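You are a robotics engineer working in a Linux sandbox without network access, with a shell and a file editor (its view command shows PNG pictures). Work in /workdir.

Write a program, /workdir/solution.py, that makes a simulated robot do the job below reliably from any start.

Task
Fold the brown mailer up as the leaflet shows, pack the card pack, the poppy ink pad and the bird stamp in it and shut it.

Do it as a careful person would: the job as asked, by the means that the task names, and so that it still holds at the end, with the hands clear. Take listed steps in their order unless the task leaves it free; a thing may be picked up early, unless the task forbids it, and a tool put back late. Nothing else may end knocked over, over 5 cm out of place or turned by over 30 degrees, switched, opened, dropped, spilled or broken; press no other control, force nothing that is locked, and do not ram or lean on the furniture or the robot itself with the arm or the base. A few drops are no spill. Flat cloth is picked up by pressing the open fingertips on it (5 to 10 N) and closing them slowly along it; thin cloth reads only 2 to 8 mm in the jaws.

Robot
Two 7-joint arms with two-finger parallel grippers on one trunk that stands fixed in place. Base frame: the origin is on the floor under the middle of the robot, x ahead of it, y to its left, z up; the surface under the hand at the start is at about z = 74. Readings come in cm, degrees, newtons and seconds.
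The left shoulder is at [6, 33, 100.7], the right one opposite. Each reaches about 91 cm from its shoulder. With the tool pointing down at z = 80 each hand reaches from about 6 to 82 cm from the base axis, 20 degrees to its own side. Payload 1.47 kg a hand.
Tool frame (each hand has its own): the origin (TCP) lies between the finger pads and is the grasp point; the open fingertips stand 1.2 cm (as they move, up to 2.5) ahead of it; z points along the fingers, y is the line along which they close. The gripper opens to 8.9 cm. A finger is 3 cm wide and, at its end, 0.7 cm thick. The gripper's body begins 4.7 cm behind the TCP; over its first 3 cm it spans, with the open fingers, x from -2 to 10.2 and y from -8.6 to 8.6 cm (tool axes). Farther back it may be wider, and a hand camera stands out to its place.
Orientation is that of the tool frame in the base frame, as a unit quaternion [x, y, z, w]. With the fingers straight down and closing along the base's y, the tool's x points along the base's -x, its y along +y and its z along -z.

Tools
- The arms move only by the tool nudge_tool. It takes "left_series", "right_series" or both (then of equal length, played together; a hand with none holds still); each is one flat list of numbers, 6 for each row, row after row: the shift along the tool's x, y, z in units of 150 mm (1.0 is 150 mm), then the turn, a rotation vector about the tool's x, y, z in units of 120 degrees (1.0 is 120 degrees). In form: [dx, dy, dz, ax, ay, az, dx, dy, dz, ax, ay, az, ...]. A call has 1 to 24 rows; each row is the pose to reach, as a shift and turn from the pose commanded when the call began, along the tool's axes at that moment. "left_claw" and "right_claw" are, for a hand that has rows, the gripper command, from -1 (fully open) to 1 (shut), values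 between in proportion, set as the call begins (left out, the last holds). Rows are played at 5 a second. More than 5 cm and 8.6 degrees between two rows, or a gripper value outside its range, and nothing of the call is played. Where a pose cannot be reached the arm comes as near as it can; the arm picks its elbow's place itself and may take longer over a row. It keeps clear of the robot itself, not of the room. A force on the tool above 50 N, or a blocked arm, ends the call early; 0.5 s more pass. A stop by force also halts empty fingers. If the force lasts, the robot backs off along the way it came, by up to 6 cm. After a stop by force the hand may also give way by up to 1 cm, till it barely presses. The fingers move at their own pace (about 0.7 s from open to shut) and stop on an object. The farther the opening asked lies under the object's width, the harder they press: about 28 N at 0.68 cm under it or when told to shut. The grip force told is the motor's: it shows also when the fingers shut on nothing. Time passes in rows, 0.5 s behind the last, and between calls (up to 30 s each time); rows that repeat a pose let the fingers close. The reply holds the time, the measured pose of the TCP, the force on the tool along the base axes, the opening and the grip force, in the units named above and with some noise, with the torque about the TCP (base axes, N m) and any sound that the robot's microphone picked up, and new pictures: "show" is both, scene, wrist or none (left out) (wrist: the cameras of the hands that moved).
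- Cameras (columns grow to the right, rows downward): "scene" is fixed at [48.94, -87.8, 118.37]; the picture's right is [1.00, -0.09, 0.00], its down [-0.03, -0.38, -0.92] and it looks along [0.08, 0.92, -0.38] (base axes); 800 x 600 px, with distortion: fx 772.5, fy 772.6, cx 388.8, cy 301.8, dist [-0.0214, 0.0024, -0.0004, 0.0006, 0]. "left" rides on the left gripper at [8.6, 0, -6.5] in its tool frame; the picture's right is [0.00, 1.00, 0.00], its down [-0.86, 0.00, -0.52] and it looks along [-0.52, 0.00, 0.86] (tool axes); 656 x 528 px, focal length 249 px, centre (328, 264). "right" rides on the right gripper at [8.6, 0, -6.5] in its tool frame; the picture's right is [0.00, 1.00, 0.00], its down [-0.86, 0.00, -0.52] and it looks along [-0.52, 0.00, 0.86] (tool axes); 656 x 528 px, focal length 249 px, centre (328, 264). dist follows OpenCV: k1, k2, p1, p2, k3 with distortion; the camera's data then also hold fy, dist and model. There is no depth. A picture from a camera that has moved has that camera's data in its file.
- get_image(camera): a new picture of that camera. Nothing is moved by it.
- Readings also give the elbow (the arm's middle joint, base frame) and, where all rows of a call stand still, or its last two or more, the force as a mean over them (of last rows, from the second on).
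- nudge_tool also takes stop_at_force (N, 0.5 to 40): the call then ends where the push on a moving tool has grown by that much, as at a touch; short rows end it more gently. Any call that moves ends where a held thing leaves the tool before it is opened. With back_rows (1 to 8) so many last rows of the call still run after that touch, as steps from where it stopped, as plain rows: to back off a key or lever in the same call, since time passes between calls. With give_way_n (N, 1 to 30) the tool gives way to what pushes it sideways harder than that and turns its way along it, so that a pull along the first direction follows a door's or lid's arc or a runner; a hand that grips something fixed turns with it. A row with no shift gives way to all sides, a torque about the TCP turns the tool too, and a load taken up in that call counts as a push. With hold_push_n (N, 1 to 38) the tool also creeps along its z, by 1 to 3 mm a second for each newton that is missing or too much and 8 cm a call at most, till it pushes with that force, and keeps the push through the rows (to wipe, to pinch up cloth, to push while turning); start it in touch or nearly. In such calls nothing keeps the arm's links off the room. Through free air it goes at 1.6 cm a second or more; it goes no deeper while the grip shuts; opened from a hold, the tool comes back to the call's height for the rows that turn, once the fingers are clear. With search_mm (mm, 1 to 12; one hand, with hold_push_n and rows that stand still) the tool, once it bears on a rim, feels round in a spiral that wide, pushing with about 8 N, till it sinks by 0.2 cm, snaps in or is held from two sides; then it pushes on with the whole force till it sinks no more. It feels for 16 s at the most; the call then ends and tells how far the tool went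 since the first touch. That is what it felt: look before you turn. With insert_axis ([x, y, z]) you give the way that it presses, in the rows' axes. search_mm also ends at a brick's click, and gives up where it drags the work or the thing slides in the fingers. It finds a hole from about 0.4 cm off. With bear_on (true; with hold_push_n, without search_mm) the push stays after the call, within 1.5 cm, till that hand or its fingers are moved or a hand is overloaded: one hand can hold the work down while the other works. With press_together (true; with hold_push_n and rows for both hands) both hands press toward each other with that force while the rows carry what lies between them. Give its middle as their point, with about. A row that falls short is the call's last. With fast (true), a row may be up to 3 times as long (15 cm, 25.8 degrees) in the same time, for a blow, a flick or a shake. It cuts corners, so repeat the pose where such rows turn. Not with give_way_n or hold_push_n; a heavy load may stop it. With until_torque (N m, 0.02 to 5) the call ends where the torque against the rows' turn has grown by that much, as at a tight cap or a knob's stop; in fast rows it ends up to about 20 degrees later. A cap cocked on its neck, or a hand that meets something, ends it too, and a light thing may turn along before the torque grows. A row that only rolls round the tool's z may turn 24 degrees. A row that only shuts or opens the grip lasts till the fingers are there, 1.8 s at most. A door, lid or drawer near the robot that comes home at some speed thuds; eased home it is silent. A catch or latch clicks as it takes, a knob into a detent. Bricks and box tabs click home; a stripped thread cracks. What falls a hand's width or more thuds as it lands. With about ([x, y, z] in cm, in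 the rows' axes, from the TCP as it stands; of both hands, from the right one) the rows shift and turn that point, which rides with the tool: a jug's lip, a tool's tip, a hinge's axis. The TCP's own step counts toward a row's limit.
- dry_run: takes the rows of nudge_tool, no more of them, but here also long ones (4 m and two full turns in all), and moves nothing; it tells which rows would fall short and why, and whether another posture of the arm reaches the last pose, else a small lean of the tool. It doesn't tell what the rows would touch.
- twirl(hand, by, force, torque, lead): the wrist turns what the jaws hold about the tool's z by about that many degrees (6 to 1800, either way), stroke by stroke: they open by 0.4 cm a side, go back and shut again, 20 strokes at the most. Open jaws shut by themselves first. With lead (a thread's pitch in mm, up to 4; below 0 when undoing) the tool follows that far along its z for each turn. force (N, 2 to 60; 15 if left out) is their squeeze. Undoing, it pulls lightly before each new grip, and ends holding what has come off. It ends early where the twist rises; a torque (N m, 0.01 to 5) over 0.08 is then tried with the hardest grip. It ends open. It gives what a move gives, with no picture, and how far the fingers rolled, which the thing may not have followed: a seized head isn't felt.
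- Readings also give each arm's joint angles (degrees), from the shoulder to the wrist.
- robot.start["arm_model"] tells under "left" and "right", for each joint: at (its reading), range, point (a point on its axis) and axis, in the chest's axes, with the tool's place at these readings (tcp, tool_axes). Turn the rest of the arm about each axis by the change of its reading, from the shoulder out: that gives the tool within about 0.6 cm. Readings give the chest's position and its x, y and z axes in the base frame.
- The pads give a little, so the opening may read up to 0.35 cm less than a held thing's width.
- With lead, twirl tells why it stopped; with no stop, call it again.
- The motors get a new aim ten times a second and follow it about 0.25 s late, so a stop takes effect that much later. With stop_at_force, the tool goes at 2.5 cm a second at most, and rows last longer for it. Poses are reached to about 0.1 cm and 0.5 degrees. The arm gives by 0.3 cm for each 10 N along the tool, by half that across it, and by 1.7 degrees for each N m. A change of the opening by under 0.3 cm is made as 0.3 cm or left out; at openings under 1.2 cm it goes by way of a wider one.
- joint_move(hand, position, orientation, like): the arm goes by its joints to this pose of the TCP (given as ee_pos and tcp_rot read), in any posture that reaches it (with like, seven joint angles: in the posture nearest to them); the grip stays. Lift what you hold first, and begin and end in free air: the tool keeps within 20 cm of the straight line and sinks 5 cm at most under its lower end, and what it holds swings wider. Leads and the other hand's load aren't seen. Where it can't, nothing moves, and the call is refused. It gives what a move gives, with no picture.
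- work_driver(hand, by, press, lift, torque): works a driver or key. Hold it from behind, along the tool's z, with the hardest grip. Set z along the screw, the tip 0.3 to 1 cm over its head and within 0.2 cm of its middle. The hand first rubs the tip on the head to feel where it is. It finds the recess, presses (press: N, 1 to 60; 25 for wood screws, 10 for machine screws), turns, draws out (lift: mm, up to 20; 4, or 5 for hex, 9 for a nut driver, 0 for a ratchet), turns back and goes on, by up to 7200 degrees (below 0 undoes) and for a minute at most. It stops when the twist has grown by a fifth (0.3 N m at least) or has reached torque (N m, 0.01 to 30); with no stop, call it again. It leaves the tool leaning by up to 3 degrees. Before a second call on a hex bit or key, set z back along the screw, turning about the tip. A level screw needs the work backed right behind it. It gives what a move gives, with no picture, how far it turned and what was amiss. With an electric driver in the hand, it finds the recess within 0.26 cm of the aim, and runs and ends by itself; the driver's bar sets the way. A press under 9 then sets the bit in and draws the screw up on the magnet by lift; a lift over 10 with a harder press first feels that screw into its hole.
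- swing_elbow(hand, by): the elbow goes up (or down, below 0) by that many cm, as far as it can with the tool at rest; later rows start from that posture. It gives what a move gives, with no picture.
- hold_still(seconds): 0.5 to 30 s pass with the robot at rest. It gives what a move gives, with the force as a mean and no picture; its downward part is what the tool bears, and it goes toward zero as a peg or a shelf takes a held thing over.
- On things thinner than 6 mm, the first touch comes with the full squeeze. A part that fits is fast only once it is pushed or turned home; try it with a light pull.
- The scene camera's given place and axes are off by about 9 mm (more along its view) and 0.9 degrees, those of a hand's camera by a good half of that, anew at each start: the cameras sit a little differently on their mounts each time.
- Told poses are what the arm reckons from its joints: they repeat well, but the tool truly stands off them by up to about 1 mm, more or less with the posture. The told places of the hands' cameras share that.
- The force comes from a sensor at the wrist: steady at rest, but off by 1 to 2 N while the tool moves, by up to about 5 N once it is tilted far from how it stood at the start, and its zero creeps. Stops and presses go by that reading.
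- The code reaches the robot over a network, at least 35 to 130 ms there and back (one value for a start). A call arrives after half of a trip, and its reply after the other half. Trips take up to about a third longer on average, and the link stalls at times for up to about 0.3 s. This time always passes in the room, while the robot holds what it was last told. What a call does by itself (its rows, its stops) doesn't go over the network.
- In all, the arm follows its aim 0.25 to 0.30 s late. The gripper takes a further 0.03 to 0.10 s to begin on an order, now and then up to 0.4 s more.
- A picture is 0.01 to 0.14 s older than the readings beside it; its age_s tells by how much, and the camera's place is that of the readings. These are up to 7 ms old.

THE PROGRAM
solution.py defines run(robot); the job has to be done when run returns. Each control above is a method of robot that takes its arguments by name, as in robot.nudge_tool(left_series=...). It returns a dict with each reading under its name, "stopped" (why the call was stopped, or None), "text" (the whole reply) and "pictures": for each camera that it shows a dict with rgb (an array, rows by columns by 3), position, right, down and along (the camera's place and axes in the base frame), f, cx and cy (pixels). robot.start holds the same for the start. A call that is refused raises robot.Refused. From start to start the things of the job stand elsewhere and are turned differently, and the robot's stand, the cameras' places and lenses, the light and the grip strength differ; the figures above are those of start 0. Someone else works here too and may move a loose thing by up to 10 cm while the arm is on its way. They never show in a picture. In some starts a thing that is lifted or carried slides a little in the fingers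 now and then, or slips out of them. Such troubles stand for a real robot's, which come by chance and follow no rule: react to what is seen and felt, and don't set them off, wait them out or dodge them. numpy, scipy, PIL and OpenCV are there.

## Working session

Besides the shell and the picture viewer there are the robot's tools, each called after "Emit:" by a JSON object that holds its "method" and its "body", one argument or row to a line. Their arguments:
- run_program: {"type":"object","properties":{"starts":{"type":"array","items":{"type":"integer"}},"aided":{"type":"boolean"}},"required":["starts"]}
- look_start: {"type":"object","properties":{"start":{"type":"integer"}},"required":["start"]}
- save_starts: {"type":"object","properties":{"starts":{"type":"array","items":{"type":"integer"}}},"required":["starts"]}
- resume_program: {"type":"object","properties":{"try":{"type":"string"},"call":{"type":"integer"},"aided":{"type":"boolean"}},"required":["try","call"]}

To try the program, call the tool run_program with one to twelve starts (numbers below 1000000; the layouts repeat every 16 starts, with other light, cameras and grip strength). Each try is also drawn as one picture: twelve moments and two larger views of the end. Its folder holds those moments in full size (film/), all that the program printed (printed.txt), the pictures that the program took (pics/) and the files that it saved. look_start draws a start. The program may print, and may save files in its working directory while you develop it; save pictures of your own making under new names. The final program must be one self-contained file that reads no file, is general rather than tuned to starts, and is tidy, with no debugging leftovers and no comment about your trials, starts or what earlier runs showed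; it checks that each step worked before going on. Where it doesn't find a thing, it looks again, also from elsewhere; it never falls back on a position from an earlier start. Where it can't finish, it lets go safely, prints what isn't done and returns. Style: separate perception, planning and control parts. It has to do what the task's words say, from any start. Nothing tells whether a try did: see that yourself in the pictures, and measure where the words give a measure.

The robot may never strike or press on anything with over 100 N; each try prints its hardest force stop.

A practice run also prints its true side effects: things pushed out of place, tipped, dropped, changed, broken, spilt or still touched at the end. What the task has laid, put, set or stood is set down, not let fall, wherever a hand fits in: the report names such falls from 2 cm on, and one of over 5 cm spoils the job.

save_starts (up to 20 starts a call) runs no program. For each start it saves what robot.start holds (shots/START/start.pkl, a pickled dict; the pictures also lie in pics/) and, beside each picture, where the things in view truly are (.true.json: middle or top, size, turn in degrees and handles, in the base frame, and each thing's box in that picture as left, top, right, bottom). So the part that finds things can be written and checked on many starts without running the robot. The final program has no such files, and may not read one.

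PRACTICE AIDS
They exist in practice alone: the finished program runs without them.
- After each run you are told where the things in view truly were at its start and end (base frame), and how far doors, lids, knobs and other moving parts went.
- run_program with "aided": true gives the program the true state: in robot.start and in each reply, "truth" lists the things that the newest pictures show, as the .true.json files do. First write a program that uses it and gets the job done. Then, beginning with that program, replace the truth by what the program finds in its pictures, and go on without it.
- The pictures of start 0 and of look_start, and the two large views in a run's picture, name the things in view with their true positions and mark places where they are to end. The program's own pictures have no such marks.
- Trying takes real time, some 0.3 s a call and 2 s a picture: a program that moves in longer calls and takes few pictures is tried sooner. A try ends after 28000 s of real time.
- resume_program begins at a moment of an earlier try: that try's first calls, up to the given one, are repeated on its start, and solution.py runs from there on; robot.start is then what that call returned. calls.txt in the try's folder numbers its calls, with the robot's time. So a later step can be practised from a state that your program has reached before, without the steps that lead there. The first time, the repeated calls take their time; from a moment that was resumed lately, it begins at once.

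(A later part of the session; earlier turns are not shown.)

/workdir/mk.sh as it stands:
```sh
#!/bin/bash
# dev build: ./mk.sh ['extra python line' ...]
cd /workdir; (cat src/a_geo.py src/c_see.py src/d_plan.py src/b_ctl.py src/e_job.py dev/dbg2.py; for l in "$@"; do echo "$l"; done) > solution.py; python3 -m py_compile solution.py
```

```bash
cd /workdir && cat src/d_plan.py
```

```text
# ======================================================================
# Planning: poses of the hands, mostly in the axes of the mailer (box)
# ======================================================================

POSTURES = {"left": (76, -54, -86, 110, -29, 75, -90), "right": (0, 20, 20, 115, 15, 52, -80)}
GOODS_POSTURE = (8, 0, 0, 125, 0, 30, 5)
TUCK_POSTURE = (18, 25, 6, 101, 77, 58, 67)
SEARCH_SPOTS = ((54, 15), (54, 15), (58, 28), (52, 4))
WRIST_LENGTH = 24.7
WRIST_REACH = 71.3


def blend(value, knots, table):
    return np.array([np.interp(value, knots, column) for column in np.transpose(table)])


def pressing(pose, newtons):
    return pose.pushing(-UP * newtons)


def survey_poses(x, y):
    """Pairs of poses that show the table round this spot from four sides and heights."""
    spot = Frame(x, y, -90)
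    looks = (((15, 0, 22), (30, 0), 90), ((15, -2, 18), (25, -15), 175), ((13, -5, 20), (14, 0), 10),
             ((16, 3, 7), (40, 0), 90))
    return [{hand: spot.hand(hand, (side * tip[0], *tip[1:]), (side * lean[0], lean[1]), spin)
             for hand, side in SIDE.items()} for tip, lean, spin in looks]


def watch_pose(box, hand):
    """Beside the mailer and clear of it, with the camera toward it."""
    return box.hand(hand, (SIDE[hand] * 23, -1, 14), (SIDE[hand] * 45, 0), 90)


def wide_watch_poses(box):
    """Pairs of poses high beside the mailer, however it is turned and folded."""
    spot = Frame(*np.clip(box.origin[:2], (44, 8), (57, 28)), -90)
    return [{hand: spot.hand(hand, (side * across, along, height), (side * lean, 0), spin) for hand, side in SIDE.items()}
            for across, along, height, lean, spin in ((22, -2, 25, 35, 90), (21, -6, 23, 30, 130), (24, -1, 19, 42, 90))]


def folding_place(bench):
    """Square to the table's edge, with the front wall standing out over it."""
    return Frame(*bench.point(bench.local((bench.origin[0], 25.5, TABLE))[0], 7.6, 0)[:2], bench.yaw)


def packing_place(bench):
    return Frame(*bench.point(bench.local((bench.origin[0], 15, TABLE))[0], 10.5, 0)[:2], bench.yaw)


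def drag_pose(bench, box, hand, height):
    """A fingertip on or over one of the flat outer walls."""
    side = SIDE[hand]
    return bench.touch(hand, bench.local(box.point(side * 13.5, 0, height)) - (side * 1.4, 0, 0), (side * 25, 0), 90)


def way_between(start, goal):
    """The shift from one frame to the other, and the turn as the way of a flat outer wall."""
    return np.append((goal.origin - start.origin)[:2], np.radians(13.5 * ((goal.yaw - start.yaw + 180) % 360 - 180)))


def drag_frames(box, goal, gain):
    """Where the fingers go to take the blank to the goal; they slip, so they go farther by the gain."""
    way = way_between(box, goal)
    way *= min(gain, 1.2 + 3.5 / np.linalg.norm(way))
    shift, turn = np.append(way[:2], 0), np.clip(1.15 * np.degrees(way[2] / 13.5), -50, 50)
    count = int(max(1.3 * np.linalg.norm(shift) + 0.24 * abs(turn), 3) / 1.5) + 1
    return [Frame(*(box.origin + shift * min(1, 1.3 * share))[:2], box.yaw + turn * share)
            for share in np.linspace(0, 1, count + 1)[1:]]


def overhang_pose(box, height):
    return box.touch("left", (0, -12.3, height), opening=8.9)


def see_saw_depth(box, bench):
    """The height to which the overhang is pressed so that the lid rises."""
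    lever = 10.8 - bench.local(box.origin)[1]
    return 0.15 - 0.45 * lever


def under_lid_pose(box, across, height=4.2):
    return box.hand("right", (across, 19.5, height), (70, -3), 90)


def beside_lid_path(box, angle):
    """Takes the right fingers round the wing and in behind a lid that stands at over this angle."""
    return [box.hand("right", (26, 12, 16), (55, 5), 90), behind_lid_pose(box, angle, 22), behind_lid_pose(box, angle)]


def floor_hold_pose(box, height):
    return box.touch("left", (-1, -1.3, height), opening=8.9)


def wall_hold_pose(box, height, along):
    """The left fingers on or over the flat left outer wall."""
    return box.touch("left", (-15.2, along, height), (-52, 0), 90, 6)


def behind_lid_pose(box, angle, across=9.5):
    """The right fingers behind the lid, with the back wall at this angle."""
    radius, gap = 14.5, 1.5 * abs(cos(angle)) + 0.7 * sin(angle) + CARD / 2
    lean = blend(angle, (24, 60, 90, 140), ((71, -3), (74, 12), (66, 20), (52, 12)))
    return box.hand("right", (across, HALF_DEPTH + radius * cos(angle) + gap * sin(angle),
                              CARD / 2 + radius * sin(angle) - gap * cos(angle)), lean, 90)


def front_wall_pose(box, angle, gap=0.0):
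    """The right fingers against the outside of the front wall at this angle."""
    lean, spin = (25, -38), 180
    broad, _, fingers = box.hand("right", (0, 0, 0), lean, spin).axes.T @ box.axes
    radial, outside = np.array([0, -cos(angle), sin(angle)]), np.array([0, -sin(angle), -cos(angle)])
    spot = (0, -HALF_DEPTH - gap, CARD / 2) + (WALL * radial + 1.8 * fingers if angle < 50 else 5.5 * radial)
    spot[0] = -4.5
    pose = box.hand("right", spot + CARD / 2 * outside - 1.5 * broad, lean, spin)
    return pose.pushing(-box.vector(*outside) * 3.5 * min(1, angle / 15))


def front_wall_approach(box):
    return [box.hand("right", (28, -2, 20), (20, 0), 130), box.hand("right", (16, -15, 14), (5, -25), 180)]


def pinch_pose(box, hand, across=4.5, height=3.8, along=-HALF_DEPTH):
    return box.hand(hand, (SIDE[hand] * across, along, height), (SIDE[hand] * 35, 0), 90)


def pinch_approach(box, hand):
    return [pinch_pose(box, hand, 14, 16, -7), pinch_pose(box, hand, 8.5, 9.5, -6.7)]


def ear_paths(box, hand, end):
    """Poses that reach, fold and leave an ear at the back (end 1) or the front (end -1)."""
    def pose(across, along):
        return box.hand(hand, (SIDE[hand] * across, end * along, 2.8), (SIDE[hand] * 60, 0), 90 - 10 * end)

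    arc = [pose(EAR_HINGE + 0.4 + 4 * cos(angle) + CARD / 2 * sin(angle),
                HALF_DEPTH + 1.5 - 4 * sin(angle) + CARD / 2 * cos(angle)) for angle in range(0, 76, 15)]
    return ([pose(18, 9.8), pose(13.6, 9.6)], arc + [pose(10, 3), pose(8.7, 2.6), pose(7.3, 2.6), pose(6, 2.9)],
            [pose(12, 2.4), pose(18, 2.4)])


def ear_approach(box, hand):
    return box.hand(hand, (SIDE[hand] * 22, 8, 9), (SIDE[hand] * 55, 0), 80)


def ear_hold_pose(box, height, across=-EAR_HINGE):
    """The left fingers astride both left ears."""
    return box.hand("left", (across, -0.1, height))


class SideWall:
    """Poses for raising a side wall and rolling it over the ears."""

    def __init__(self, box, hand):
        self.box, self.hand, self.side = box, hand, SIDE[hand]

    def pose(self, across, height, lean, spin=0, opening=0.0):
        return self.box.hand(self.hand, (self.side * across, -0.5, height), (self.side * lean, -3), spin, opening)

    def finger(self, which, across, height, lean, opening, spin=0):
        """Puts the inner (-1) or the outer (1) of the open fingers at this place."""
        half = which * opening / 2
        return self.pose(across - half * cos(lean), height + half * sin(lean), lean, spin, opening)

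    def behind(self, angle, radius, gap, lean, spin):
        return self.pose(HALF_LENGTH + radius * cos(angle) + gap * sin(angle),
                         CARD / 2 + radius * sin(angle) - gap * cos(angle), lean, spin)

    def over(self, angle, radius, lean, spin=0, force=5):
        """Shut fingers against the wall's upper part, folded over by this angle."""
        gap = CARD / 2 + 0.7 * abs(sin(90 - angle - lean))
        pose = self.pose(HALF_LENGTH - radius * sin(angle) + gap * cos(angle),
                         7.46 + radius * cos(angle) + gap * sin(angle), lean, spin)
        return pose.pushing(self.box.vector(-self.side * cos(angle), 0, -sin(angle)) * force)

    def tipping(self, holder, pivot, degrees):
        """The other hand's pose that lifts this side of the mailer off the table."""
        return holder.turned(self.box.point(-self.side * pivot, 0, 0), self.box.vector(0, -self.side, 0), degrees)

    def beside_path(self):
        return [self.pose(24, 11, 58, 90), self.pose(28.5, 8, 58, 90), self.pose(28, 3, 58, 90)]

    def raising_path(self):
        return [self.behind(25, 12.5, 1.5, 58, 90), self.behind(40, 12.3, 1.5, 54, 80), self.behind(55, 11.5, 1.4, 46, 60),
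                self.behind(70, 10.3, 1.2, 36, 35), self.over(0, 2.1, 30, 15, force=0)]

    def creasing_path(self):
        return [self.over(20, 2.1, 29, 10), self.over(45, 2.1, 26, 5), self.over(70, 2.3, 16), self.over(90, 2.6, 5),
                self.over(108, 2.8, 0)]

    def leaving_path(self):
        return [self.over(60, 3, 10, force=0), self.pose(11, 12, 20, 10), self.pose(17, 12, 25, 15)]

    def gathering_path(self):
        start = self.finger(-1, 15.5, 12, 26, 6, 15)
        return [start, start, self.finger(-1, 11, 11, 26, 6, 10), self.finger(-1, 7, 9.8, 24, 6)]

    def rolling_path(self):
        return [self.finger(1, 10.6, 6.2, 18, 6), self.finger(1, 10.3, 5.5, 15, 6), self.finger(1, 10.2, 3, 15, 6)]

    def closing_moves(self):
        """(opening, poses) that bring the inner wall home between the fingers."""
        return [(4.4, [self.finger(1, 10.2, 2.4, 4, 4.4)]), (3.3, [self.finger(1, 10.5, 1.9, -8, 3.3)]),
                (0, [self.pose(across, 1.6, -8, 0, opening) for across, opening in ((9.3, 2), (9.6, 1.5), (9.7, 1.5))]),
                (0, [self.astride(1.6)] * 3)]

    def astride(self, height):
        """The fingers on both sides of the rolled wall; at a height of 0.6 the palm lies on its top."""
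        return self.pose(9.5, height, 0)

    def parting_path(self):
        return [self.astride(10), self.box.hand(self.hand, (self.side * 16, -2, 16), (self.side * 15, 0), 30)]


def goods_search_poses():
    return [Frame(x, y, -90).hand("right", (0, 0, 20), (0, -25), 180) for x, y in ((49, -25), (60, -24), (42, -16), (46, -42))]


class Grasp:
    """A way for the right hand to hold one of the goods by two opposite sides. The
    wrist leans toward the camera's side and slants toward one finger."""

    def __init__(self, thing, width, spin, lean, slant):
        self.thing, self.width, self.spin, self.lean, self.slant = thing, width, spin, lean, slant

    def taking(self, height):
        frame = Frame(*self.thing.origin[:2], -90 - self.spin, self.thing.origin[2])
        return frame.touch("right", (0, -0.8 * sin(self.lean), height), (self.slant, -self.lean), 0, self.width)

    def carrying(self, frame, height):
        """Holds the thing level, with the camera toward the frame's -Y."""
        lean = max(self.lean, 0)
        return frame.touch("right", (0, -0.8 * sin(lean), height), (0, -lean), 0, self.width)


def plan_grasp(thing, size, shoulder):
    """The most upright grasp that the right arm reaches, or None."""
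    ahead, aside, _ = thing.origin - shoulder
    least_spin = 18 - np.degrees(np.arctan2(aside, ahead))
    choices = []
    for width, yaw, extra in ((size[1], thing.yaw, 0), (size[0], thing.yaw + 90, 12)):
        first = (-yaw - least_spin) % 180 + least_spin
        for spin, lean, slant in product((first, first + 180), range(-10, 26, 5), range(-9, 10, 3)):
            grasp = Grasp(thing, width, spin, lean, slant)
            pose = grasp.taking(0.3)
            spare = WRIST_REACH - np.linalg.norm(pose.place - WRIST_LENGTH * pose.axes[:, 2] - shoulder)
            if spare > 0 and width < 7.5 and -45 < spin < 300:
                cost = extra + max(lean, -2 * lean) + 2 * abs(slant) + spin / 30 + 10 * max(0, 1.5 - spare)
                choices.append((cost, grasp))
    return min(choices, key=lambda choice: choice[0])[1] if choices else None


def carrying_path(box, grasp, stack):
    """Low over the table and wide of the lid's wing to the box, then over its wall to above the stack."""
    lifted = grasp.taking(4.5)
    wide = lifted.shifted(box.vector(max(0, 31 - box.local(lifted.place)[0]), 0, 0))
    spots = ((28, 5), (17, 5), (16, 10.5), (10, 10.5))
    return [lifted, wide, *[grasp.carrying(Frame(*box.point(across, -2, 0)[:2], box.yaw), height) for across, height in spots],
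            grasp.carrying(stack, TABLE + 10.5 - stack.origin[2])]


def tuck_pose(box, angle, back_wall):
    """The right fingers pinching the tuck flap from the side, with the flap at this angle."""
    hinge, axis = WALL + TUCK_HINGE - LID_HINGE + 0.23, box.vector(1, 0, 0)
    pose = box.hand("right", (6, HALF_DEPTH, hinge + 4), (65, 0), 270)
    return (pose.turned(box.point(0, HALF_DEPTH, hinge), axis, angle)
            .turned(box.point(0, HALF_DEPTH, CARD / 2), axis, back_wall - 90))


def tuck_approach(box):
    return [box.hand("right", (22, -2, 24), (30, 0), 130), box.hand("right", (22, 4, 30), (60, 0), 250)]


def wing_pose(box, hand, angle, gap=0.0, force=3):
    """Shut fingers against the back of a lid wing at this angle."""
    side = SIDE[hand]
    radial, back = np.array([side * cos(angle), -sin(angle), 0]), np.array([side * sin(angle), cos(angle), 0])
    lean_out, lean_back, spin = blend(angle, (0, 60, 110, 160), ((66, 12, 80), (68, 5, 86), (68, -8, 96), (62, -28, 112)))
    lean = (side * lean_out, lean_back)
    broad, thick, _ = np.abs(box.vector(*back) @ box.hand(hand, (0, 0, 0), lean, spin).axes)
    spot = (side * WING_HINGE, 7.0, 12.9) + 4.8 * radial + (CARD / 2 + gap + 1.5 * broad + 0.7 * thick) * back
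    return box.hand(hand, spot, lean, spin).pushing(-box.vector(*back) * force)


def top_hold_pose(box, height):
    """The right fingers on the outer half of the right wall's top."""
    return box.hand("right", (10.05, -2, 7.63 + height), (32, 0), 180)


class Lid:
    """Poses of the left hand astride the ridge between lid and tuck flap.
    Spots are (Y, Z) in the mailer's axes."""

    HINGE = np.array([6.2, 7.48])
    OPENING = 7.0

    def __init__(self, box):
        self.box = box

    def on_lid(self, angle, radius, gap=CARD / 2):
        return self.HINGE + radius * np.array([-sin(angle), cos(angle)]) + gap * np.array([cos(angle), sin(angle)])

    def on_flap(self, angle, flap, radius):
        return self.on_lid(angle, TUCK_HINGE - LID_HINGE, 0) + self.on_lid(angle + flap, radius) - self.HINGE

    def by_rear_finger(self, spot, lean, opening):
        return self.box.hand("left", (0, *(spot - opening / 2 * np.array([cos(lean), -sin(lean)]))), (0, lean), 270, opening)

    def by_front_finger(self, spot, angle):
        """The front finger at the spot and the rear one on the lid at this angle."""
        start, radial = self.on_lid(angle, 0), np.array([-sin(angle), cos(angle)])
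        offset = np.array(spot) - start
        rear = start + radial * (offset @ radial - np.sqrt(self.OPENING ** 2 - offset @ offset + (offset @ radial) ** 2))
        return self.by_rear_finger(rear, -np.degrees(np.arctan2(rear[1] - spot[1], rear[0] - spot[0])), self.OPENING)

    def astride(self):
        return self.by_rear_finger(self.on_lid(0, 9.4, 0.9), 15, 8.9)

    def tipping_path(self):
        return [self.by_rear_finger(self.on_lid(angle, 9.4), 15, 8.9) for angle in range(0, 36, 5)]

    def steering_path(self):
        """Brings the flap's edge in behind the front wall as the lid comes down."""
        spots = ((self.on_flap(40, 72, 4.4), 40), (self.on_flap(45, 92, 5), 45), (self.on_flap(50, 105, 5.75), 50),
                 ((-5.25, 8.7), 53), ((-5.15, 8.4), 59), ((-5.6, 8.4), 66), ((-6.2, 8.5), 76), ((-6.5, 8.6), 86))
        return [self.by_front_finger(spot, angle) for spot, angle in spots]

    def shut(self):
        return self.by_front_finger((-6.5, 8.6), 90)
```

```bash
cd /workdir && cat src/e_job.py
```

```text
# ======================================================================
# The job
# ======================================================================

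TRIES = 3


def require(condition, otherwise):
    if not condition:
        raise Trouble(otherwise)


def apart(first, second):
    """Distance in cm and turn in degrees between two frames on the table."""
    return np.linalg.norm(first.origin[:2] - second.origin[:2]), abs((first.yaw - second.yaw + 180) % 360 - 180)


class Job:
    """The steps of the job, each with its checks. A step can be begun again with free hands."""

    def __init__(self, robot):
        self.arms = Arms(robot)
        self.shoulder = np.add(robot.start["chest position"], robot.start["arm_model"]["right"]["point"][0])
        self.mounts = {hand: np.zeros(6) for hand in HANDS}
        self.holding = dict.fromkeys(HANDS)
        self.mailer = None
        self.bench = None
        self.stack = None

    @property
    def box(self):
        return self.mailer.frame

    def angle(self, hinge):
        return self.mailer.angles[hinge]

    def steps(self):
        """What is to be done, how, and the hinges that a failed attempt leaves in doubt."""
        def side(hand):
            return [f"{hand} {name}" for name in ("outer wall", "wall top", "inner wall")]

        def ears(hand):
            return [f"{hand} back ear", f"{hand} front ear"]

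        return [("find the mailer", self.survey, []),
                ("fold the back wall", self.fold_back_wall, ["back wall"]),
                ("fold the front wall", self.fold_front_wall, ["front wall"]),
                *[(f"fold the {hand} ears", partial(self.fold_ears, hand), ears(hand)) for hand in ("right", "left")],
                ("fold the right side", self.fold_right_side, ["back wall", *side("right")]),
                ("fold the left side", self.fold_left_side, side("left")),
                ("bring the box within reach", self.slide_box, []),
                *[(f"pack the {name}", partial(self.pack, name), []) for name in GOODS],
                ("fold the tuck flap", self.fold_tuck_flap, ["tuck flap"]),
                *[(f"fold the {hand} wing", partial(self.fold_wing, hand), [f"{hand} lid wing"]) for hand in ("right", "left")],
                ("shut the lid", self.shut_lid, ["lid", "tuck flap"])]

    def attempt(self, step, hinges):
        """Does a step; after trouble it lets go, looks where things are and begins the step again."""
        for tries_left in reversed(range(TRIES)):
            try:
                if tries_left < TRIES - 1 and self.bench:
                    self.look_around(hinges)
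                return step()
            except Trouble:
                self.let_go()
                if not tries_left:
                    raise

    # ---- looking

    def views(self, hands=HANDS):
        self.arms.wait(0.5)
        pictures = {hand: self.arms.picture(hand) for hand in hands}
        state = {hand: (self.arms.pose(hand), self.arms.opening(hand)) for hand in HANDS}
        return [View(hand, picture, self.mounts[hand], state) for hand, picture in pictures.items()]

    def expect(self, angles):
        self.mailer = self.mailer.folded(angles)

    def look(self, worked=None, doubt=10):
        """Finds the mailer anew. worked: the angles expected of the hinges just worked."""
        self.expect(worked or {})
        found = track_mailer(self.views(), self.mailer, dict.fromkeys(worked or {}, doubt))
        require(found, "the mailer is not to be seen where it should be")
        self.mailer = found
        return found.frame

    def look_around(self, hinges):
        """Finds the mailer from several sides when little is known of these hinges."""
        views = []
        for poses in wide_watch_poses(self.box):
            self.arms.move({hand: [pose] for hand, pose in poses.items()})
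            views += self.views()
        found = refind_mailer(views, self.mailer, hinges)
        require(found, "the mailer is lost from view")
        self.mailer = found
        self.arms.move({hand: [watch_pose(self.box, hand)] for hand in HANDS})

    def survey(self):
        """Finds the flat blank and the table's edge, and the cameras' true mounts with them."""
        arms = self.arms
        for hand, pose in survey_poses(*SEARCH_SPOTS[0])[0].items():
            arms.take_posture(hand, POSTURES[hand], pose)
        for spot in SEARCH_SPOTS:
            self.mounts = {hand: np.zeros(6) for hand in HANDS}
            arms.move({hand: [pose] for hand, pose in survey_poses(*spot)[0].items()}, openings=dict.fromkeys(HANDS, 0))
            views = self.views()
            mailer = search_place(views, Mailer(Frame(*spot, -90)), 22, 180)
            for poses in survey_poses(*np.clip(mailer.frame.origin[:2], (50, 12), (56, 24)))[1:]:
                arms.move({hand: [pose] for hand, pose in poses.items()})
                views += self.views()
            mailer = fit_mailer(views, mailer, {}, (20, 14, 10, 7, 5, 4, 3, 3), calibrate=True)
            if all(agreement(views[k:k + 2], mailer) > 0.8 for k in range(0, len(views), 2)):
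                self.mailer, self.bench = mailer, find_table_edge(views, mailer)
                if self.bench:
                    return
        raise Trouble("the flat mailer was not found")

    # ---- holding and letting go

    def hold_flat_wall(self, along):
        """The left hand presses the flat left wall on the table."""
        arms, box = self.arms, self.box
        if self.holding["left"] != "flat wall":
            arms.go("left", wall_hold_pose(box, 5, along), opening=6)
        else:
            arms.go("left", arms.pose("left").raised(0.8))
        self.holding["left"] = "flat wall"
        arms.go("left", wall_hold_pose(box, 1, along))
        arms.go("left", pressing(wall_hold_pose(box, CARD, along), 20), step=1)

    def hold_front_wall(self, hand):
        """This hand pinches the front wall; the other one is free."""
        arms = self.arms
        if self.holding[hand] == "front wall":
            return
        for either in HANDS:
            self.release(either)
        box = self.look({"front wall": min(self.angle("front wall"), 85)}, 4)
        arms.go(hand, *pinch_approach(box, hand), pinch_pose(box, hand, along=-6.3), opening=4)
        self.holding[hand] = "front wall"
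        require(arms.grip(hand, 0, 4) > 0.15, "the fingers missed the front wall")
        arms.go(hand, pressing(pinch_pose(box, hand), 4))
        self.expect({"front wall": 90})

    def hold_right_wall(self):
        arms, wall = self.arms, SideWall(self.box, "right")
        if self.holding["right"] != "side wall":
            arms.go("right", *wall.parting_path()[::-1], wall.astride(1.6), opening=3)
            self.holding["right"] = "side wall"
            require(arms.grip("right", 0, 4) > 0.7, "the fingers missed the right wall")
            arms.go("right", pressing(wall.astride(1.6), 4))

    def release(self, hand):
        """Lets go of the mailer and takes the hand beside it."""
        arms, box, held = self.arms, self.box, self.holding[hand]
        if not held:
            return
        self.holding[hand] = None
        if held == "flat wall":
            way_out = [arms.pose(hand).raised(0.5), arms.pose(hand).backed(8)]
        elif held == "front wall":
            arms.grip(hand, 4)
            way_out = pinch_approach(box, hand)[::-1]
        else:
            arms.grip(hand, 3)
            way_out = [arms.pose(hand).raised(8.5), SideWall(box, hand).parting_path()[-1]]
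        arms.go(hand, *way_out, watch_pose(box, hand))

    def let_go(self):
        """Frees both hands from wherever they are, the working one first, as far as that can be done."""
        arms = self.arms
        for hand in sorted(HANDS, key=lambda hand: self.holding[hand] is not None):
            with suppress(Trouble):
                if self.holding[hand] in GOODS:
                    self.set_down(arms.pose(hand).raised(TABLE - arms.pose(hand).tip()[2]))
                elif self.holding[hand]:
                    self.release(hand)
                    continue
                if arms.squeezes(hand):
                    arms.grip(hand, arms.opening(hand) + 2)
                back = arms.pose(hand).backed(8)
                arms.go(hand, back, back.raised(max(0, TABLE + 22 - back.tip()[2])))
        for hand in HANDS if self.mailer else ():
            with suppress(Trouble):
                arms.go(hand, wide_watch_poses(self.box)[0][hand])
                arms.take_posture(hand, POSTURES[hand])

    # ---- front and back walls

    def place_blank(self):
        """Slides the blank under two fingertips to the table's edge."""
        arms, goal, gain, dragged = self.arms, folding_place(self.bench), 1.2, None

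        def on(box, height, force=0):
            return {hand: [pressing(drag_pose(self.bench, box, hand, height), force)] for hand in HANDS}

        for _ in range(12):
            expected = self.box
            arms.move(on(expected, 9), openings=dict.fromkeys(HANDS, 0))
            box = self.look()
            off_across, off_edge, _ = np.abs(goal.local(box.origin))
            if off_across < 1.2 and off_edge < 0.6 and apart(box, goal)[1] < 3:
                return
            if dragged:
                way = way_between(dragged, goal)
                gain = np.clip(gain * (way @ way) / max(way_between(dragged, box) @ way, 0.1), 1.1, gain + 0.8)
            dragged = None
            if apart(box, expected)[0] > 5:
                continue
            arms.move(on(box, 1.5))
            arms.move(on(box, CARD, 8), step=0.7)
            dragged, frames = box, drag_frames(box, goal, gain)
            arms.move({hand: [on(frame, CARD, 8)[hand][0] for frame in frames] for hand in HANDS})
            arms.move(on(frames[-1], 1.5))
            self.mailer = Mailer(goal, self.mailer.angles)
        raise Trouble("the blank would not slide to the table's edge")

    def lift_lid(self):
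        """Rocks the blank over the table's edge so that a finger gets under the lid, and raises that."""
        arms, box = self.arms, self.box
        arms.move({"left": [overhang_pose(box, 8), overhang_pose(box, 1.2)],
                   "right": [under_lid_pose(box, 20, 11), under_lid_pose(box, 19, 5)]}, openings={"left": 8.9})
        arms.go("left", overhang_pose(box, see_saw_depth(box, self.bench)), step=0.4)
        arms.go("right", under_lid_pose(box, 18), under_lid_pose(box, 10.5), step=2)
        arms.go("left", overhang_pose(box, 1.5), step=0.6)
        arms.go("left", overhang_pose(box, 6), floor_hold_pose(box, 8), floor_hold_pose(box, 4))
        arms.go("left", pressing(floor_hold_pose(box, CARD), 24), step=1)
        box = self.look({"back wall": 20, "right lid wing": 15})
        require(self.angle("back wall") > 8, "the finger did not get under the lid")
        arms.go("right", *[behind_lid_pose(box, angle) for angle in (*range(24, 97, 6), *range(88, 51, -6))])
        arms.go("left", floor_hold_pose(box, CARD), floor_hold_pose(box, 4), box.touch("left", (-10, -2, 7), (-15, 0), 70, 6))
        self.expect({"back wall": 48, "right lid wing": 8})

    def fold_back_wall(self):
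        arms = self.arms
        if self.angle("back wall") < 30:
            self.place_blank()
            self.lift_lid()
        else:
            arms.go("right", *beside_lid_path(self.box, self.angle("back wall") - 10), opening=0)
        self.hold_flat_wall(-2)
        box = self.look({"back wall": self.angle("back wall")})
        arms.go("right", *[behind_lid_pose(box, angle) for angle in np.linspace(50, 143, 15)])
        arms.wait(10)
        arms.go("right", *[behind_lid_pose(box, angle) for angle in np.linspace(143, 62, 10)])
        arms.go("right", arms.aim["right"].backed(12), watch_pose(box, "right"))
        self.look({"back wall": 75})
        require(self.angle("back wall") > 62, "the back wall does not stay up")

    def fold_front_wall(self):
        arms, box = self.arms, self.box
        start = front_wall_pose(box, 0, 2.7)
        self.hold_flat_wall(2)
        arms.go("right", *front_wall_approach(box), start.raised(7), start, opening=0)
        arms.go("right", *[front_wall_pose(box, angle) for angle in (*np.linspace(0, 56, 12), *np.linspace(63, 142, 11))])
        arms.wait(10)
        self.mark("held")
        arms.go("right", *[front_wall_pose(box, angle) for angle in np.linspace(138, 60, 8)])
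        arms.go("right", arms.aim["right"].backed(5), *front_wall_approach(box)[::-1], watch_pose(box, "right"))
        arms.take_posture("right", POSTURES["right"])
        self.release("left")
        self.look({"front wall": 82})
        require(self.angle("front wall") > 72, "the front wall does not stay up")

    # ---- ears

    def fold_ears(self, hand):
        arms = self.arms
        self.hold_front_wall(OTHER[hand])
        arms.go(hand, ear_approach(self.box, hand), opening=0)
        box = self.look()
        for end in (1, -1):
            reach, push, leave = ear_paths(box, hand, end)
            arms.go(hand, *reach, *push)
            arms.wait(3)
            arms.go(hand, *leave)
        arms.go(hand, watch_pose(box, hand))
        ears = (f"{hand} back ear", f"{hand} front ear")
        self.look(dict.fromkeys(ears, 80))
        require(min(map(self.angle, ears)) > 60, f"a {hand} ear does not stay folded")

    def hold_left_ears(self):
        """Stands the back wall as steep as the front wall and keeps both so by their left ears."""
        self.hold_front_wall("right")
        arms, box = self.arms, self.box
        arms.go("left", box.hand("left", (-16, -2, 18), (-20, 0), 70))
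        arms.take_posture("left", POSTURES["left"])
        arms.go("left", box.hand("left", (-14, -1, 14), (-10, -6)), ear_hold_pose(box, 10, -10.2),
                ear_hold_pose(box, 3, -10), opening=5)
        self.holding["left"] = "ears"
        arms.go("left", *[ear_hold_pose(box, 1.2)] * 2, opening=2)
        arms.go("left", pressing(ear_hold_pose(box, 0.45), 8), step=0.5)
        self.release("right")
        arms.go("right", *beside_lid_path(box, 58), opening=0)
        arms.go("right", *[behind_lid_pose(box, angle) for angle in (*np.linspace(60, 94, 6), 84)])
        arms.go("left", ear_hold_pose(box, 1.7))
        require(arms.grip("left", 0, 4) > 0.15, "the fingers missed the left ears")
        arms.go("right", behind_lid_pose(box, 76), behind_lid_pose(box, 76, 22), watch_pose(box, "right"))
        arms.take_posture("right", POSTURES["right"])
        self.expect({"left front ear": 90, "left back ear": 90})
        self.look({"front wall": 83, "back wall": 84}, 3)

    # ---- side walls

    def raise_side(self, hand, pivot, degrees):
        """Lifts a side up against its ears. If it lies flat, the other hand tips the
        mailer so that a finger gets under it."""
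        arms, other, wall = self.arms, OTHER[hand], SideWall(self.box, hand)
        seat, flat = arms.aim[other], self.angle(f"{hand} outer wall") < 25
        arms.move({other: [wall.tipping(seat, pivot, degrees * flat)], hand: wall.beside_path()}, openings={hand: 0})
        arms.go(hand, wall.pose(22, 3, 58, 90))
        arms.go(other, wall.tipping(seat, pivot, degrees * flat / 2), seat)
        self.mark("seated")
        arms.go(hand, *wall.raising_path())
        self.expect({f"{hand} front ear": 90, f"{hand} back ear": 90, f"{hand} outer wall": 88})
        require(arms.opening(other) > 0.15, "the mailer slipped out of the fingers")
        self.look({f"{hand} wall top": self.angle(f"{hand} wall top") + 4}, 4)

    def roll_side(self, hand):
        """Rolls a raised side over its ears and holds it shut."""
        arms, wall = self.arms, SideWall(self.box, hand)
        arms.go(hand, *wall.creasing_path(), step=0.6)
        self.mark("creased")
        arms.go(hand, *wall.leaving_path())
        arms.go(hand, *wall.gathering_path(), opening=6)
        arms.go(hand, *wall.rolling_path(), step=1)
        for opening, poses in wall.closing_moves():
            arms.go(hand, *poses, opening=opening)
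        self.holding[hand] = "side wall"
        self.expect({f"{hand} outer wall": 90, f"{hand} wall top": 85, f"{hand} inner wall": 95})
        self.mark("closed")
        require(0.8 < arms.opening(hand) < 1.1, f"the {hand} side wall did not roll over the ears")

    def lock_side(self, hand, clicks_before):
        """Presses the rolled wall with the palm until both tabs have clicked into the floor."""
        arms, wall = self.arms, SideWall(self.box, hand)
        for opening, force in ((1.25, 24), (1.05, 32), (1.1, 38), (1.0, 42)):
            arms.grip(hand, opening)
            arms.go(hand, pressing(wall.astride(0.6), force), step=0.4)
            self.mark("palm")
            arms.go(hand, wall.astride(1.6))
            if arms.clicks >= clicks_before + 2:
                return
            arms.grip(hand, 1.5)
            if self.holding["left"] == "ears":
                arms.push_down("left", 0.3, 28)
        raise Trouble(f"the {hand} side wall does not click home")

    def fold_right_side(self):
        arms, clicks = self.arms, self.arms.clicks
        self.hold_left_ears()
        unloaded = arms.force("left")[2]
        self.raise_side("right", 25, 8)
        require(abs(arms.force("left")[2] - unloaded) < 5, "the mailer slid in the fingers")
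        arms.push_down("left", 0.42, 30)
        self.expect({"front wall": 87, "back wall": 88})
        self.mark("screwed")
        self.roll_side("right")
        self.lock_side("right", clicks)
        arms.grip("right", 0, 4)
        arms.go("right", pressing(arms.aim["right"], 4))

    def fold_left_side(self):
        clicks = self.arms.clicks
        self.hold_right_wall()
        self.release("left")
        self.look({"left front ear": 84, "left back ear": 80}, 5)
        self.raise_side("left", 9.98, 10)
        self.roll_side("left")
        self.lock_side("left", clicks)
        self.release("left")

    def slide_box(self):
        """Takes the box by its right wall to where both arms reach it."""
        self.hold_right_wall()
        arms, box, goal = self.arms, self.look(), packing_place(self.bench)
        held = arms.aim["right"]
        arms.go("right", Pose(goal.point(*box.local(held.place)), goal.axes @ box.axes.T @ held.axes), step=2)
        self.mailer = Mailer(goal, self.mailer.angles)
        arms.go("left", watch_pose(goal, "left"))
        self.release("right")
        shift, turn = apart(self.look({"back wall": 86}, 3), goal)
        require(shift < 1.5 and turn < 5, "the box did not come along")

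    # ---- packing

    def find(self, name, level):
        return find_thing(self.views(["right"])[0], name, level)

    def search(self, name):
        for pose in goods_search_poses():
            self.arms.take_posture("right", GOODS_POSTURE, pose)
            thing = self.find(name, TABLE + TRAY_FLOOR)
            if thing:
                return thing
        raise Trouble(f"the {name} was not found")

    def pick(self, name):
        arms = self.arms
        thing = self.search(name)
        for _ in range(5):
            grasp = plan_grasp(thing, GOODS[name], self.shoulder)
            require(grasp, f"the {name} is out of reach")
            arms.go("right", grasp.taking(7), opening=grasp.width + 1.8)
            seen = self.find(name, TABLE + TRAY_FLOOR) or self.search(name)
            near, thing = apart(seen, thing)[0] < 2, seen
            if near:
                grasp = plan_grasp(thing, GOODS[name], self.shoulder)
                arms.go("right", grasp.taking(3), opening=grasp.width + 1.8)
                arms.go("right", grasp.taking(0.3), step=1, stop_at_force=8)
                if abs(arms.grip("right", grasp.width - 0.4) - grasp.width) < 0.25:
                    self.holding["right"] = name
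                    return grasp
                arms.grip("right", grasp.width + 1.8)
                arms.go("right", grasp.taking(7))
        raise Trouble(f"the {name} could not be gripped")

    def set_down(self, lowest):
        """Lowers the right hand toward this pose until its load rests, and opens it."""
        arms = self.arms
        arms.go("right", lowest, step=0.3, stop_at_force=4)
        self.holding["right"] = None
        arms.grip("right", arms.opening("right") + 1, 2)

    def pack(self, name):
        arms, box = self.arms, self.box
        self.stack = self.stack or Frame(*box.point(0, 0.5, 0)[:2], box.yaw, TABLE + CARD)
        grasp = self.pick(name)
        path = carrying_path(box, grasp, self.stack)
        arms.go("right", *path)
        self.mark("carried")
        require(arms.opening("right") > grasp.width - 0.25, f"the {name} slipped out")
        arms.go("right", grasp.carrying(self.stack, 1.5))
        self.set_down(grasp.carrying(self.stack, -0.4))
        arms.go("right", path[-1])
        placed = self.find(name, self.stack.origin[2])
        arms.go("right", path[-2], path[2].raised(9))
        require(placed and apart(placed, self.stack)[0] < 2, f"the {name} does not lie in the box")
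        self.stack = Frame(*placed.origin[:2], box.yaw, placed.origin[2] + GOODS[name][2])

    # ---- the lid

    def fold_tuck_flap(self):
        arms = self.arms
        arms.go("right", watch_pose(self.box, "right"))
        self.hold_front_wall("left")
        box, back_wall, flap = self.box, self.angle("back wall"), self.angle("tuck flap")
        start = tuck_pose(box, flap, back_wall)
        arms.go("right", *tuck_approach(box), start.backed(7), opening=6)
        arms.take_posture("right", TUCK_POSTURE)
        arms.go("right", start)
        require(arms.grip("right", 0, 4) > 0.15, "the fingers missed the tuck flap")
        arms.go("right", *[tuck_pose(box, angle, back_wall) for angle in np.linspace(flap, 116, 17)])
        arms.wait(8)
        arms.go("right", *[tuck_pose(box, angle, back_wall) for angle in np.linspace(110, 67, 7)])
        arms.grip("right", 3)
        arms.go("right", arms.aim["right"].backed(7), box.hand("right", (24, 2, 22), (55, 0), 100))
        arms.take_posture("right", POSTURES["right"])
        self.look({"tuck flap": 66})
        require(self.angle("tuck flap") > 50, "the tuck flap does not stay folded")

    def fold_wing(self, hand):
        self.hold_front_wall(OTHER[hand])
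        arms, box, side = self.arms, self.box, SIDE[hand]
        start = wing_pose(box, hand, 0, gap=2)
        arms.go(hand, box.hand(hand, (side * 24, 6, 17), (side * 58, 5), 90), start.backed(5), start, opening=0)
        arms.go(hand, *[wing_pose(box, hand, angle) for angle in np.linspace(10, 160, 15)])
        arms.wait(8)
        arms.go(hand, *[wing_pose(box, hand, angle, force=0) for angle in np.linspace(150, 80, 7)])
        arms.go(hand, box.hand(hand, (side * 22, 0, 16), (side * 55, 0), 90))
        self.look({f"{hand} lid wing": 92})
        require(self.angle(f"{hand} lid wing") > 78, f"the {hand} wing does not stay folded")

    def shut_lid(self):
        self.release("right")
        arms, box = self.arms, self.look()
        lid, beside = Lid(box), box.hand("right", (17, -2, 14), (32, 0), 180)
        arms.go("right", beside, top_hold_pose(box, 3), top_hold_pose(box, 0.7), opening=0)
        arms.go("right", pressing(top_hold_pose(box, 0), 15), step=0.6)
        arms.go("left", box.hand("left", (-18, -2, 27), (-10, 0), 200), lid.astride().backed(7), lid.astride(), opening=8.9)
        arms.go("left", *lid.tipping_path())
        arms.go("left", *[lid.by_rear_finger(lid.on_lid(37, 9.2), 15, Lid.OPENING)] * 2, opening=Lid.OPENING)
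        arms.go("left", *lid.steering_path(), step=0.5)
        arms.go("left", pressing(lid.shut(), 20), step=0.5)
        self.mark("pressed")
        arms.wait(20)
        arms.go("left", lid.shut().raised(2), step=0.5)
        arms.move({"left": [lid.shut().raised(10), box.hand("left", (-18, -2, 20), (-20, 0), 200), watch_pose(box, "left")],
                   "right": [top_hold_pose(box, 3), beside, watch_pose(box, "right")]})
        arms.wait(5)
        self.expect({"tuck flap": 90, "left lid wing": 90, "right lid wing": 90})
        self.look({"lid": 85}, 8)
        require(self.angle("lid") + self.angle("back wall") > 170, "the lid is not shut")


def run(robot):
    job = Job(robot)
    steps = job.steps()
    for number, (_, step, hinges) in enumerate(steps):
        try:
            job.attempt(step, hinges)
        except Trouble as trouble:
            print(f"Stopped, as {trouble}. Not done: {', '.join(task for task, _, _ in steps[number:])}.")
            return
    print("The mailer is folded, packed and shut.")
```

```bash
cd /workdir && cat dev/dbg2.py rs.py lg.sh; cat dev/snaps.py; cat dev/vis.py
```

```text
# ---------------- dev only ----------------
import builtins, pickle, sys, traceback
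MOCK=globals().get('MOCK')
def print(*a,**k):
    if MOCK: return builtins.print(*a,**k)
    with open('log.txt','a') as f: builtins.print(*a,file=f,**k)
def r1(v): return '['+' '.join(f'{x:.1f}' for x in v)+']'
def r0(v): return '['+' '.join(f'{x:.0f}' for x in v)+']'
SH={'front wall':'F','back wall':'B','left front ear':'lfe','right front ear':'rfe','left back ear':'lbe','right back ear':'rbe','left outer wall':'lo','left wall top':'lt','left inner wall':'li','right outer wall':'ro','right wall top':'rt','right inner wall':'ri','lid':'lid','left lid wing':'lw','right lid wing':'rw','tuck flap':'tk'}
TRUTH={}; SEEN=set(); OLD={}; EXTRA=[]; STEP=['']; N=[0,0]
def note_truth(rep):
    for x in rep.get('truth') or []:
        n=x['name'].replace('brown mailer ',''); TRUTH[n]=x
        if rep.get('pictures'): SEEN.add(n)
_call=Arms.call
def _dbg_call(s,name,**a):
    rep=_call(s,name,**a); note_truth(rep); N[0]+=1
    for line in rep.get('text','').split('\n'):
        if line.strip() and not line.startswith(('t:','left_','right_','chest','left joints','right joints','truth','picture','taken')): EXTRA.append('<'+line[:75].replace('stopped in ','').replace('the ','')+'>')
    return rep
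Arms.call=_dbg_call
def true_mailer():
    t=TRUTH['brown mailer']; return Mailer(Frame(*t['centre'][:2],t['yaw']),{k:v['now'] for k,v in TRUTH.items() if 'now' in v and k in PANELS})
def log(job,tag):
    arms=job.arms; o=f"{STEP[0]}:{tag} #{N[0]} t{arms.reply['t']:.0f}"
    m=true_mailer().frame if 'brown mailer' in TRUTH else job.mailer and job.box
    for h in HANDS if m else ():
        w=arms.opening(h); F=arms.force(h); P=m.local(arms.pose(h).tip(w))
        if abs(P[0])<16 or np.linalg.norm(F)>2: o+=f" |{h[0]}{r1(P)} F{r0(F@m.axes)}"+(f' w{w}' if w>.1 else '')
    if 'brown mailer' in TRUTH:
        cur={SH.get(k,k):round(v['now']) for k,v in TRUTH.items() if 'now' in v}
        t=TRUTH['brown mailer']; cur['c']=(*t['centre'][:2],round(t['yaw']),t['tilt'])
        for g in GOODS:
            if g in TRUTH: cur[g.split()[-1]]=(*TRUTH[g]['centre'],round(TRUTH[g]['yaw']),TRUTH[g]['tilt'])
        ch={k:v for k,v in cur.items() if np.abs(np.subtract(v,OLD.get(k,0))).max()>(1 if k in SH.values() else .15)}
        OLD.update(ch); o+=' | '+' '.join(f'{k}={v}' for k,v in ch.items()).replace(', ',',')
    print(o,*EXTRA); EXTRA.clear()
Job.mark=lambda s,tag: log(s,tag)
LAST={}
_picture=Arms.picture
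def _dbg_picture(s,c):
    p=_picture(s,c); LAST[c]=p; return p
Arms.picture=_dbg_picture
def save(job,tag,**more):
    if MOCK: return LAST.clear()
    N[1]+=1; pics={c:{**p,'rgb':cv2.imencode('.png',p['rgb'])[1]} for c,p in LAST.items()}; LAST.clear()
    pickle.dump({'pics':pics,'truth':dict(TRUTH),'seen':set(SEEN),'mounts':{h:m.copy() for h,m in job.mounts.items()},'step':STEP[0],'call':N[0],
      'bench':job.bench and (*job.bench.origin[:2],job.bench.yaw),'mailer':job.mailer and (*job.box.origin[:2],job.box.yaw,dict(job.mailer.angles)),
      'reply':{k:v for k,v in job.arms.reply.items() if k not in('pictures','truth','text','arm_model')},**more},open(f'snap_{N[1]:02d}_{tag}.pkl','wb')); SEEN.clear()
_views=Job.views
def _dbg_views(s,hands=HANDS):
    v=_views(s,hands) if not MOCK else []
    if STEP[0]=='survey': save(s,'survey')
    elif sys._getframe(1).f_code.co_name=='look_around': save(s,'around')
    return v
Job.views=_dbg_views
_track=track_mailer
def track_mailer(views,mailer,doubts):
    if MOCK: log(JOB[0],'look'); return mailer
    save(JOB[0],'look',doubts=doubts); found=_track(views,mailer,doubts); tag=f'look{N[1]}'
    if 'brown mailer' in TRUTH:
        T=true_mailer()
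        if found:
            e=T.frame.local(found.frame.origin); dy=(found.frame.yaw-T.frame.yaw+180)%360-180
            tag+=f" e({e[0]:.1f},{e[1]:.1f},{dy:.0f}) a{agreement(views,found):.2f} "+' '.join(f'{SH[k]}{found.angles[k]-T.angles[k]:+.0f}' for k in SH if abs(found.angles[k]-T.angles[k])>(2.5 if k in doubts or k.endswith('t wall') or k=='back wall' else 8))
        else: tag+=' LOST'
        if USE_TRUTH: found=T
    elif found: tag+=f" ({found.frame.origin[0]:.1f},{found.frame.origin[1]:.1f},{found.frame.yaw:.0f}) a{agreement(views,found):.2f} "+' '.join(f'{SH[k]}={found.angles[k]:.0f}' for k in doubts)
    else: tag+=' LOST'
    log(JOB[0],tag); return found
_find=Job.find
def _dbg_find(s,name,level):
    if MOCK: return Frame(*MOCK_GOODS[name],level) if level==TABLE+TRAY_FLOOR else s.stack
    g=_find(s,name,level); save(s,'find',name=name,level=level); t=TRUTH.get(name); tag=f'find{N[1]} '
    if t:
        tag+='LOST' if g is None else f"e({g.origin[0]-t['centre'][0]:.1f},{g.origin[1]-t['centre'][1]:.1f},{(g.yaw-t['yaw']+90)%180-90:.0f})"
        if USE_TRUTH: g=Frame(*t['centre'][:2],t['yaw'],level)
    else: tag+='LOST' if g is None else f"({g.origin[0]:.1f},{g.origin[1]:.1f},{g.yaw:.0f})"
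    log(s,tag); return g
Job.find=_dbg_find
_let_go=Job.let_go
def _dbg_let_go(job):
    e=sys.exc_info()[1]
    print('TROUBLE',str(e)[:170],r0(job.arms.reply['left_joint angles']),r0(job.arms.reply['right_joint angles']),[f.name for f in traceback.extract_tb(sys.exc_info()[2])][1:4])
    if not MOCK:
        for c in ('scene',*HANDS): job.arms.picture(c)
        save(job,'abort'); log(job,'ABORT')
    _let_go(job); log(job,'free')
Job.let_go=_dbg_let_go
JOB=[]; USE_TRUTH=True; FIRST=0; STOP=99; STATE=None
def run(robot):
    job=Job(robot); JOB.append(job); note_truth(robot.start)
    if STATE:
        job.mounts={h:np.array(v) for h,v in STATE['mounts'].items()}; job.bench=Frame(*STATE['bench']); job.mailer=Mailer(Frame(*STATE['mailer'][:3]),STATE['mailer'][3]); N[0]=STATE['call']
        job.stack=STATE.get('stack') and Frame(*STATE['stack']); job.holding=STATE['holding']
        for h,(p,R) in STATE['aim'].items(): job.arms.aim[h]=Pose(p,np.array(R))
    try:
        for k,(name,step,hinges) in enumerate(job.steps()):
            if not FIRST<=k<STOP: continue
            STEP[0]='survey' if k==0 else str(k)
            if k and not MOCK: pickle.dump({'mounts':{h:v.tolist() for h,v in job.mounts.items()},'bench':[*map(float,job.bench.origin[:2]),float(job.bench.yaw)],'mailer':[*map(float,job.box.origin[:2]),float(job.box.yaw),{n:float(v) for n,v in job.mailer.angles.items()}],'call':N[0],'holding':dict(job.holding),
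                'stack':job.stack and [*map(float,job.stack.origin[:2]),float(job.stack.yaw),float(job.stack.origin[2])],'aim':{h:(p.place.tolist(),p.axes.tolist()) for h,p in job.arms.aim.items()}},open(f'state_{k}.pkl','wb'))
            job.attempt(step,hinges)
        log(job,'DONE')
    except Trouble as e:
        print('GAVE UP',e)
import sys,pickle,subprocess
run,step=sys.argv[1],int(sys.argv[2]); s=pickle.load(open(f'runs/{run}/state_{step}.pkl','rb'))
subprocess.run(['./mk.sh',f'STATE={s!r}',f'FIRST={step}',*sys.argv[3:]]); print('resume',run,'call',s['call'])
#!/bin/bash
cd /workdir; date; d=$(ls -d runs/* | tail -1); echo $d; find $d -name 'log.txt' -exec cat {} \; | cut -c1-${1:-260}; grep -A12 Traceback $d/printed.txt
true
import glob,pickle,cv2,numpy as np
def snaps(run,name='*'):
    for f in sorted(glob.glob(f'{run}/snap_*_{name}.pkl')):
        s=pickle.load(open(f,'rb')); s['file']=f
        for p in s['pics'].values(): p['rgb']=cv2.imdecode(p['rgb'],1)
        yield s
def montage(ims,n,path,scale=1):
    ims=[cv2.resize(i,(int(656*scale),int(528*scale)),interpolation=cv2.INTER_AREA) if scale else i for i in ims]
    while len(ims)%n: ims.append(ims[0]*0)
    cv2.imwrite(path,np.vstack([np.hstack(ims[i:i+n]) for i in range(0,len(ims),n)])[...,::-1])
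import sys,glob,time; sys.path.insert(0,'/workdir/dev')
from snaps import *
import os
for f in os.environ.get('SRC','a_geo c_see').split(): exec(open(f'/workdir/src/{f}.py').read())
def views_of(s,mounts,cams=HANDS):
    r=s['reply']; hands={h:(Pose(r[h+'_ee_pos'],Rotation.from_quat(r[h+'_tcp_rot']).as_matrix()),r[h+'_width']) for h in HANDS}
    return [View(h,s['pics'][h],mounts[h],hands) for h in cams if h in s['pics']]
def true_mailer(s):
    T=s['truth']; t=T['brown mailer']
    return Mailer(Frame(*t['centre'][:2],t['yaw']),{k:v['now'] for k,v in T.items() if 'now' in v and k in PANELS})
def overlay(view,m,z=2,reach=4):
    im=np.exp(view.colour)-4; im=np.clip(255*(np.clip(im,0,255)/255)**.8,0,255); im[view.clear<.5]=im[view.clear<.5]*.7+(0,0,50)
    im=cv2.resize(im.astype(np.uint8),None,fx=z,fy=z,interpolation=cv2.INTER_CUBIC); r=Rims(view,m)
    if len(r.points):
        off,sure=r.match(reach)
        for p,o,su in zip(r.pixels,r.outer,sure): cv2.circle(im,tuple(np.round((p+.5)*z-.5).astype(int).tolist()),1 if z<2 else 2,((0,255,0) if o else (0,255,255)) if su>.3 else (255,0,0) if o else (255,0,255),-1)
    return im
def err(m,t): return np.r_[t.frame.local(m.frame.origin)[:2],(m.frame.yaw-t.frame.yaw+180)%360-180]
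```

```bash
cd /workdir && ./mk.sh 'USE_TRUTH=False'
```

```text
(no output)
```

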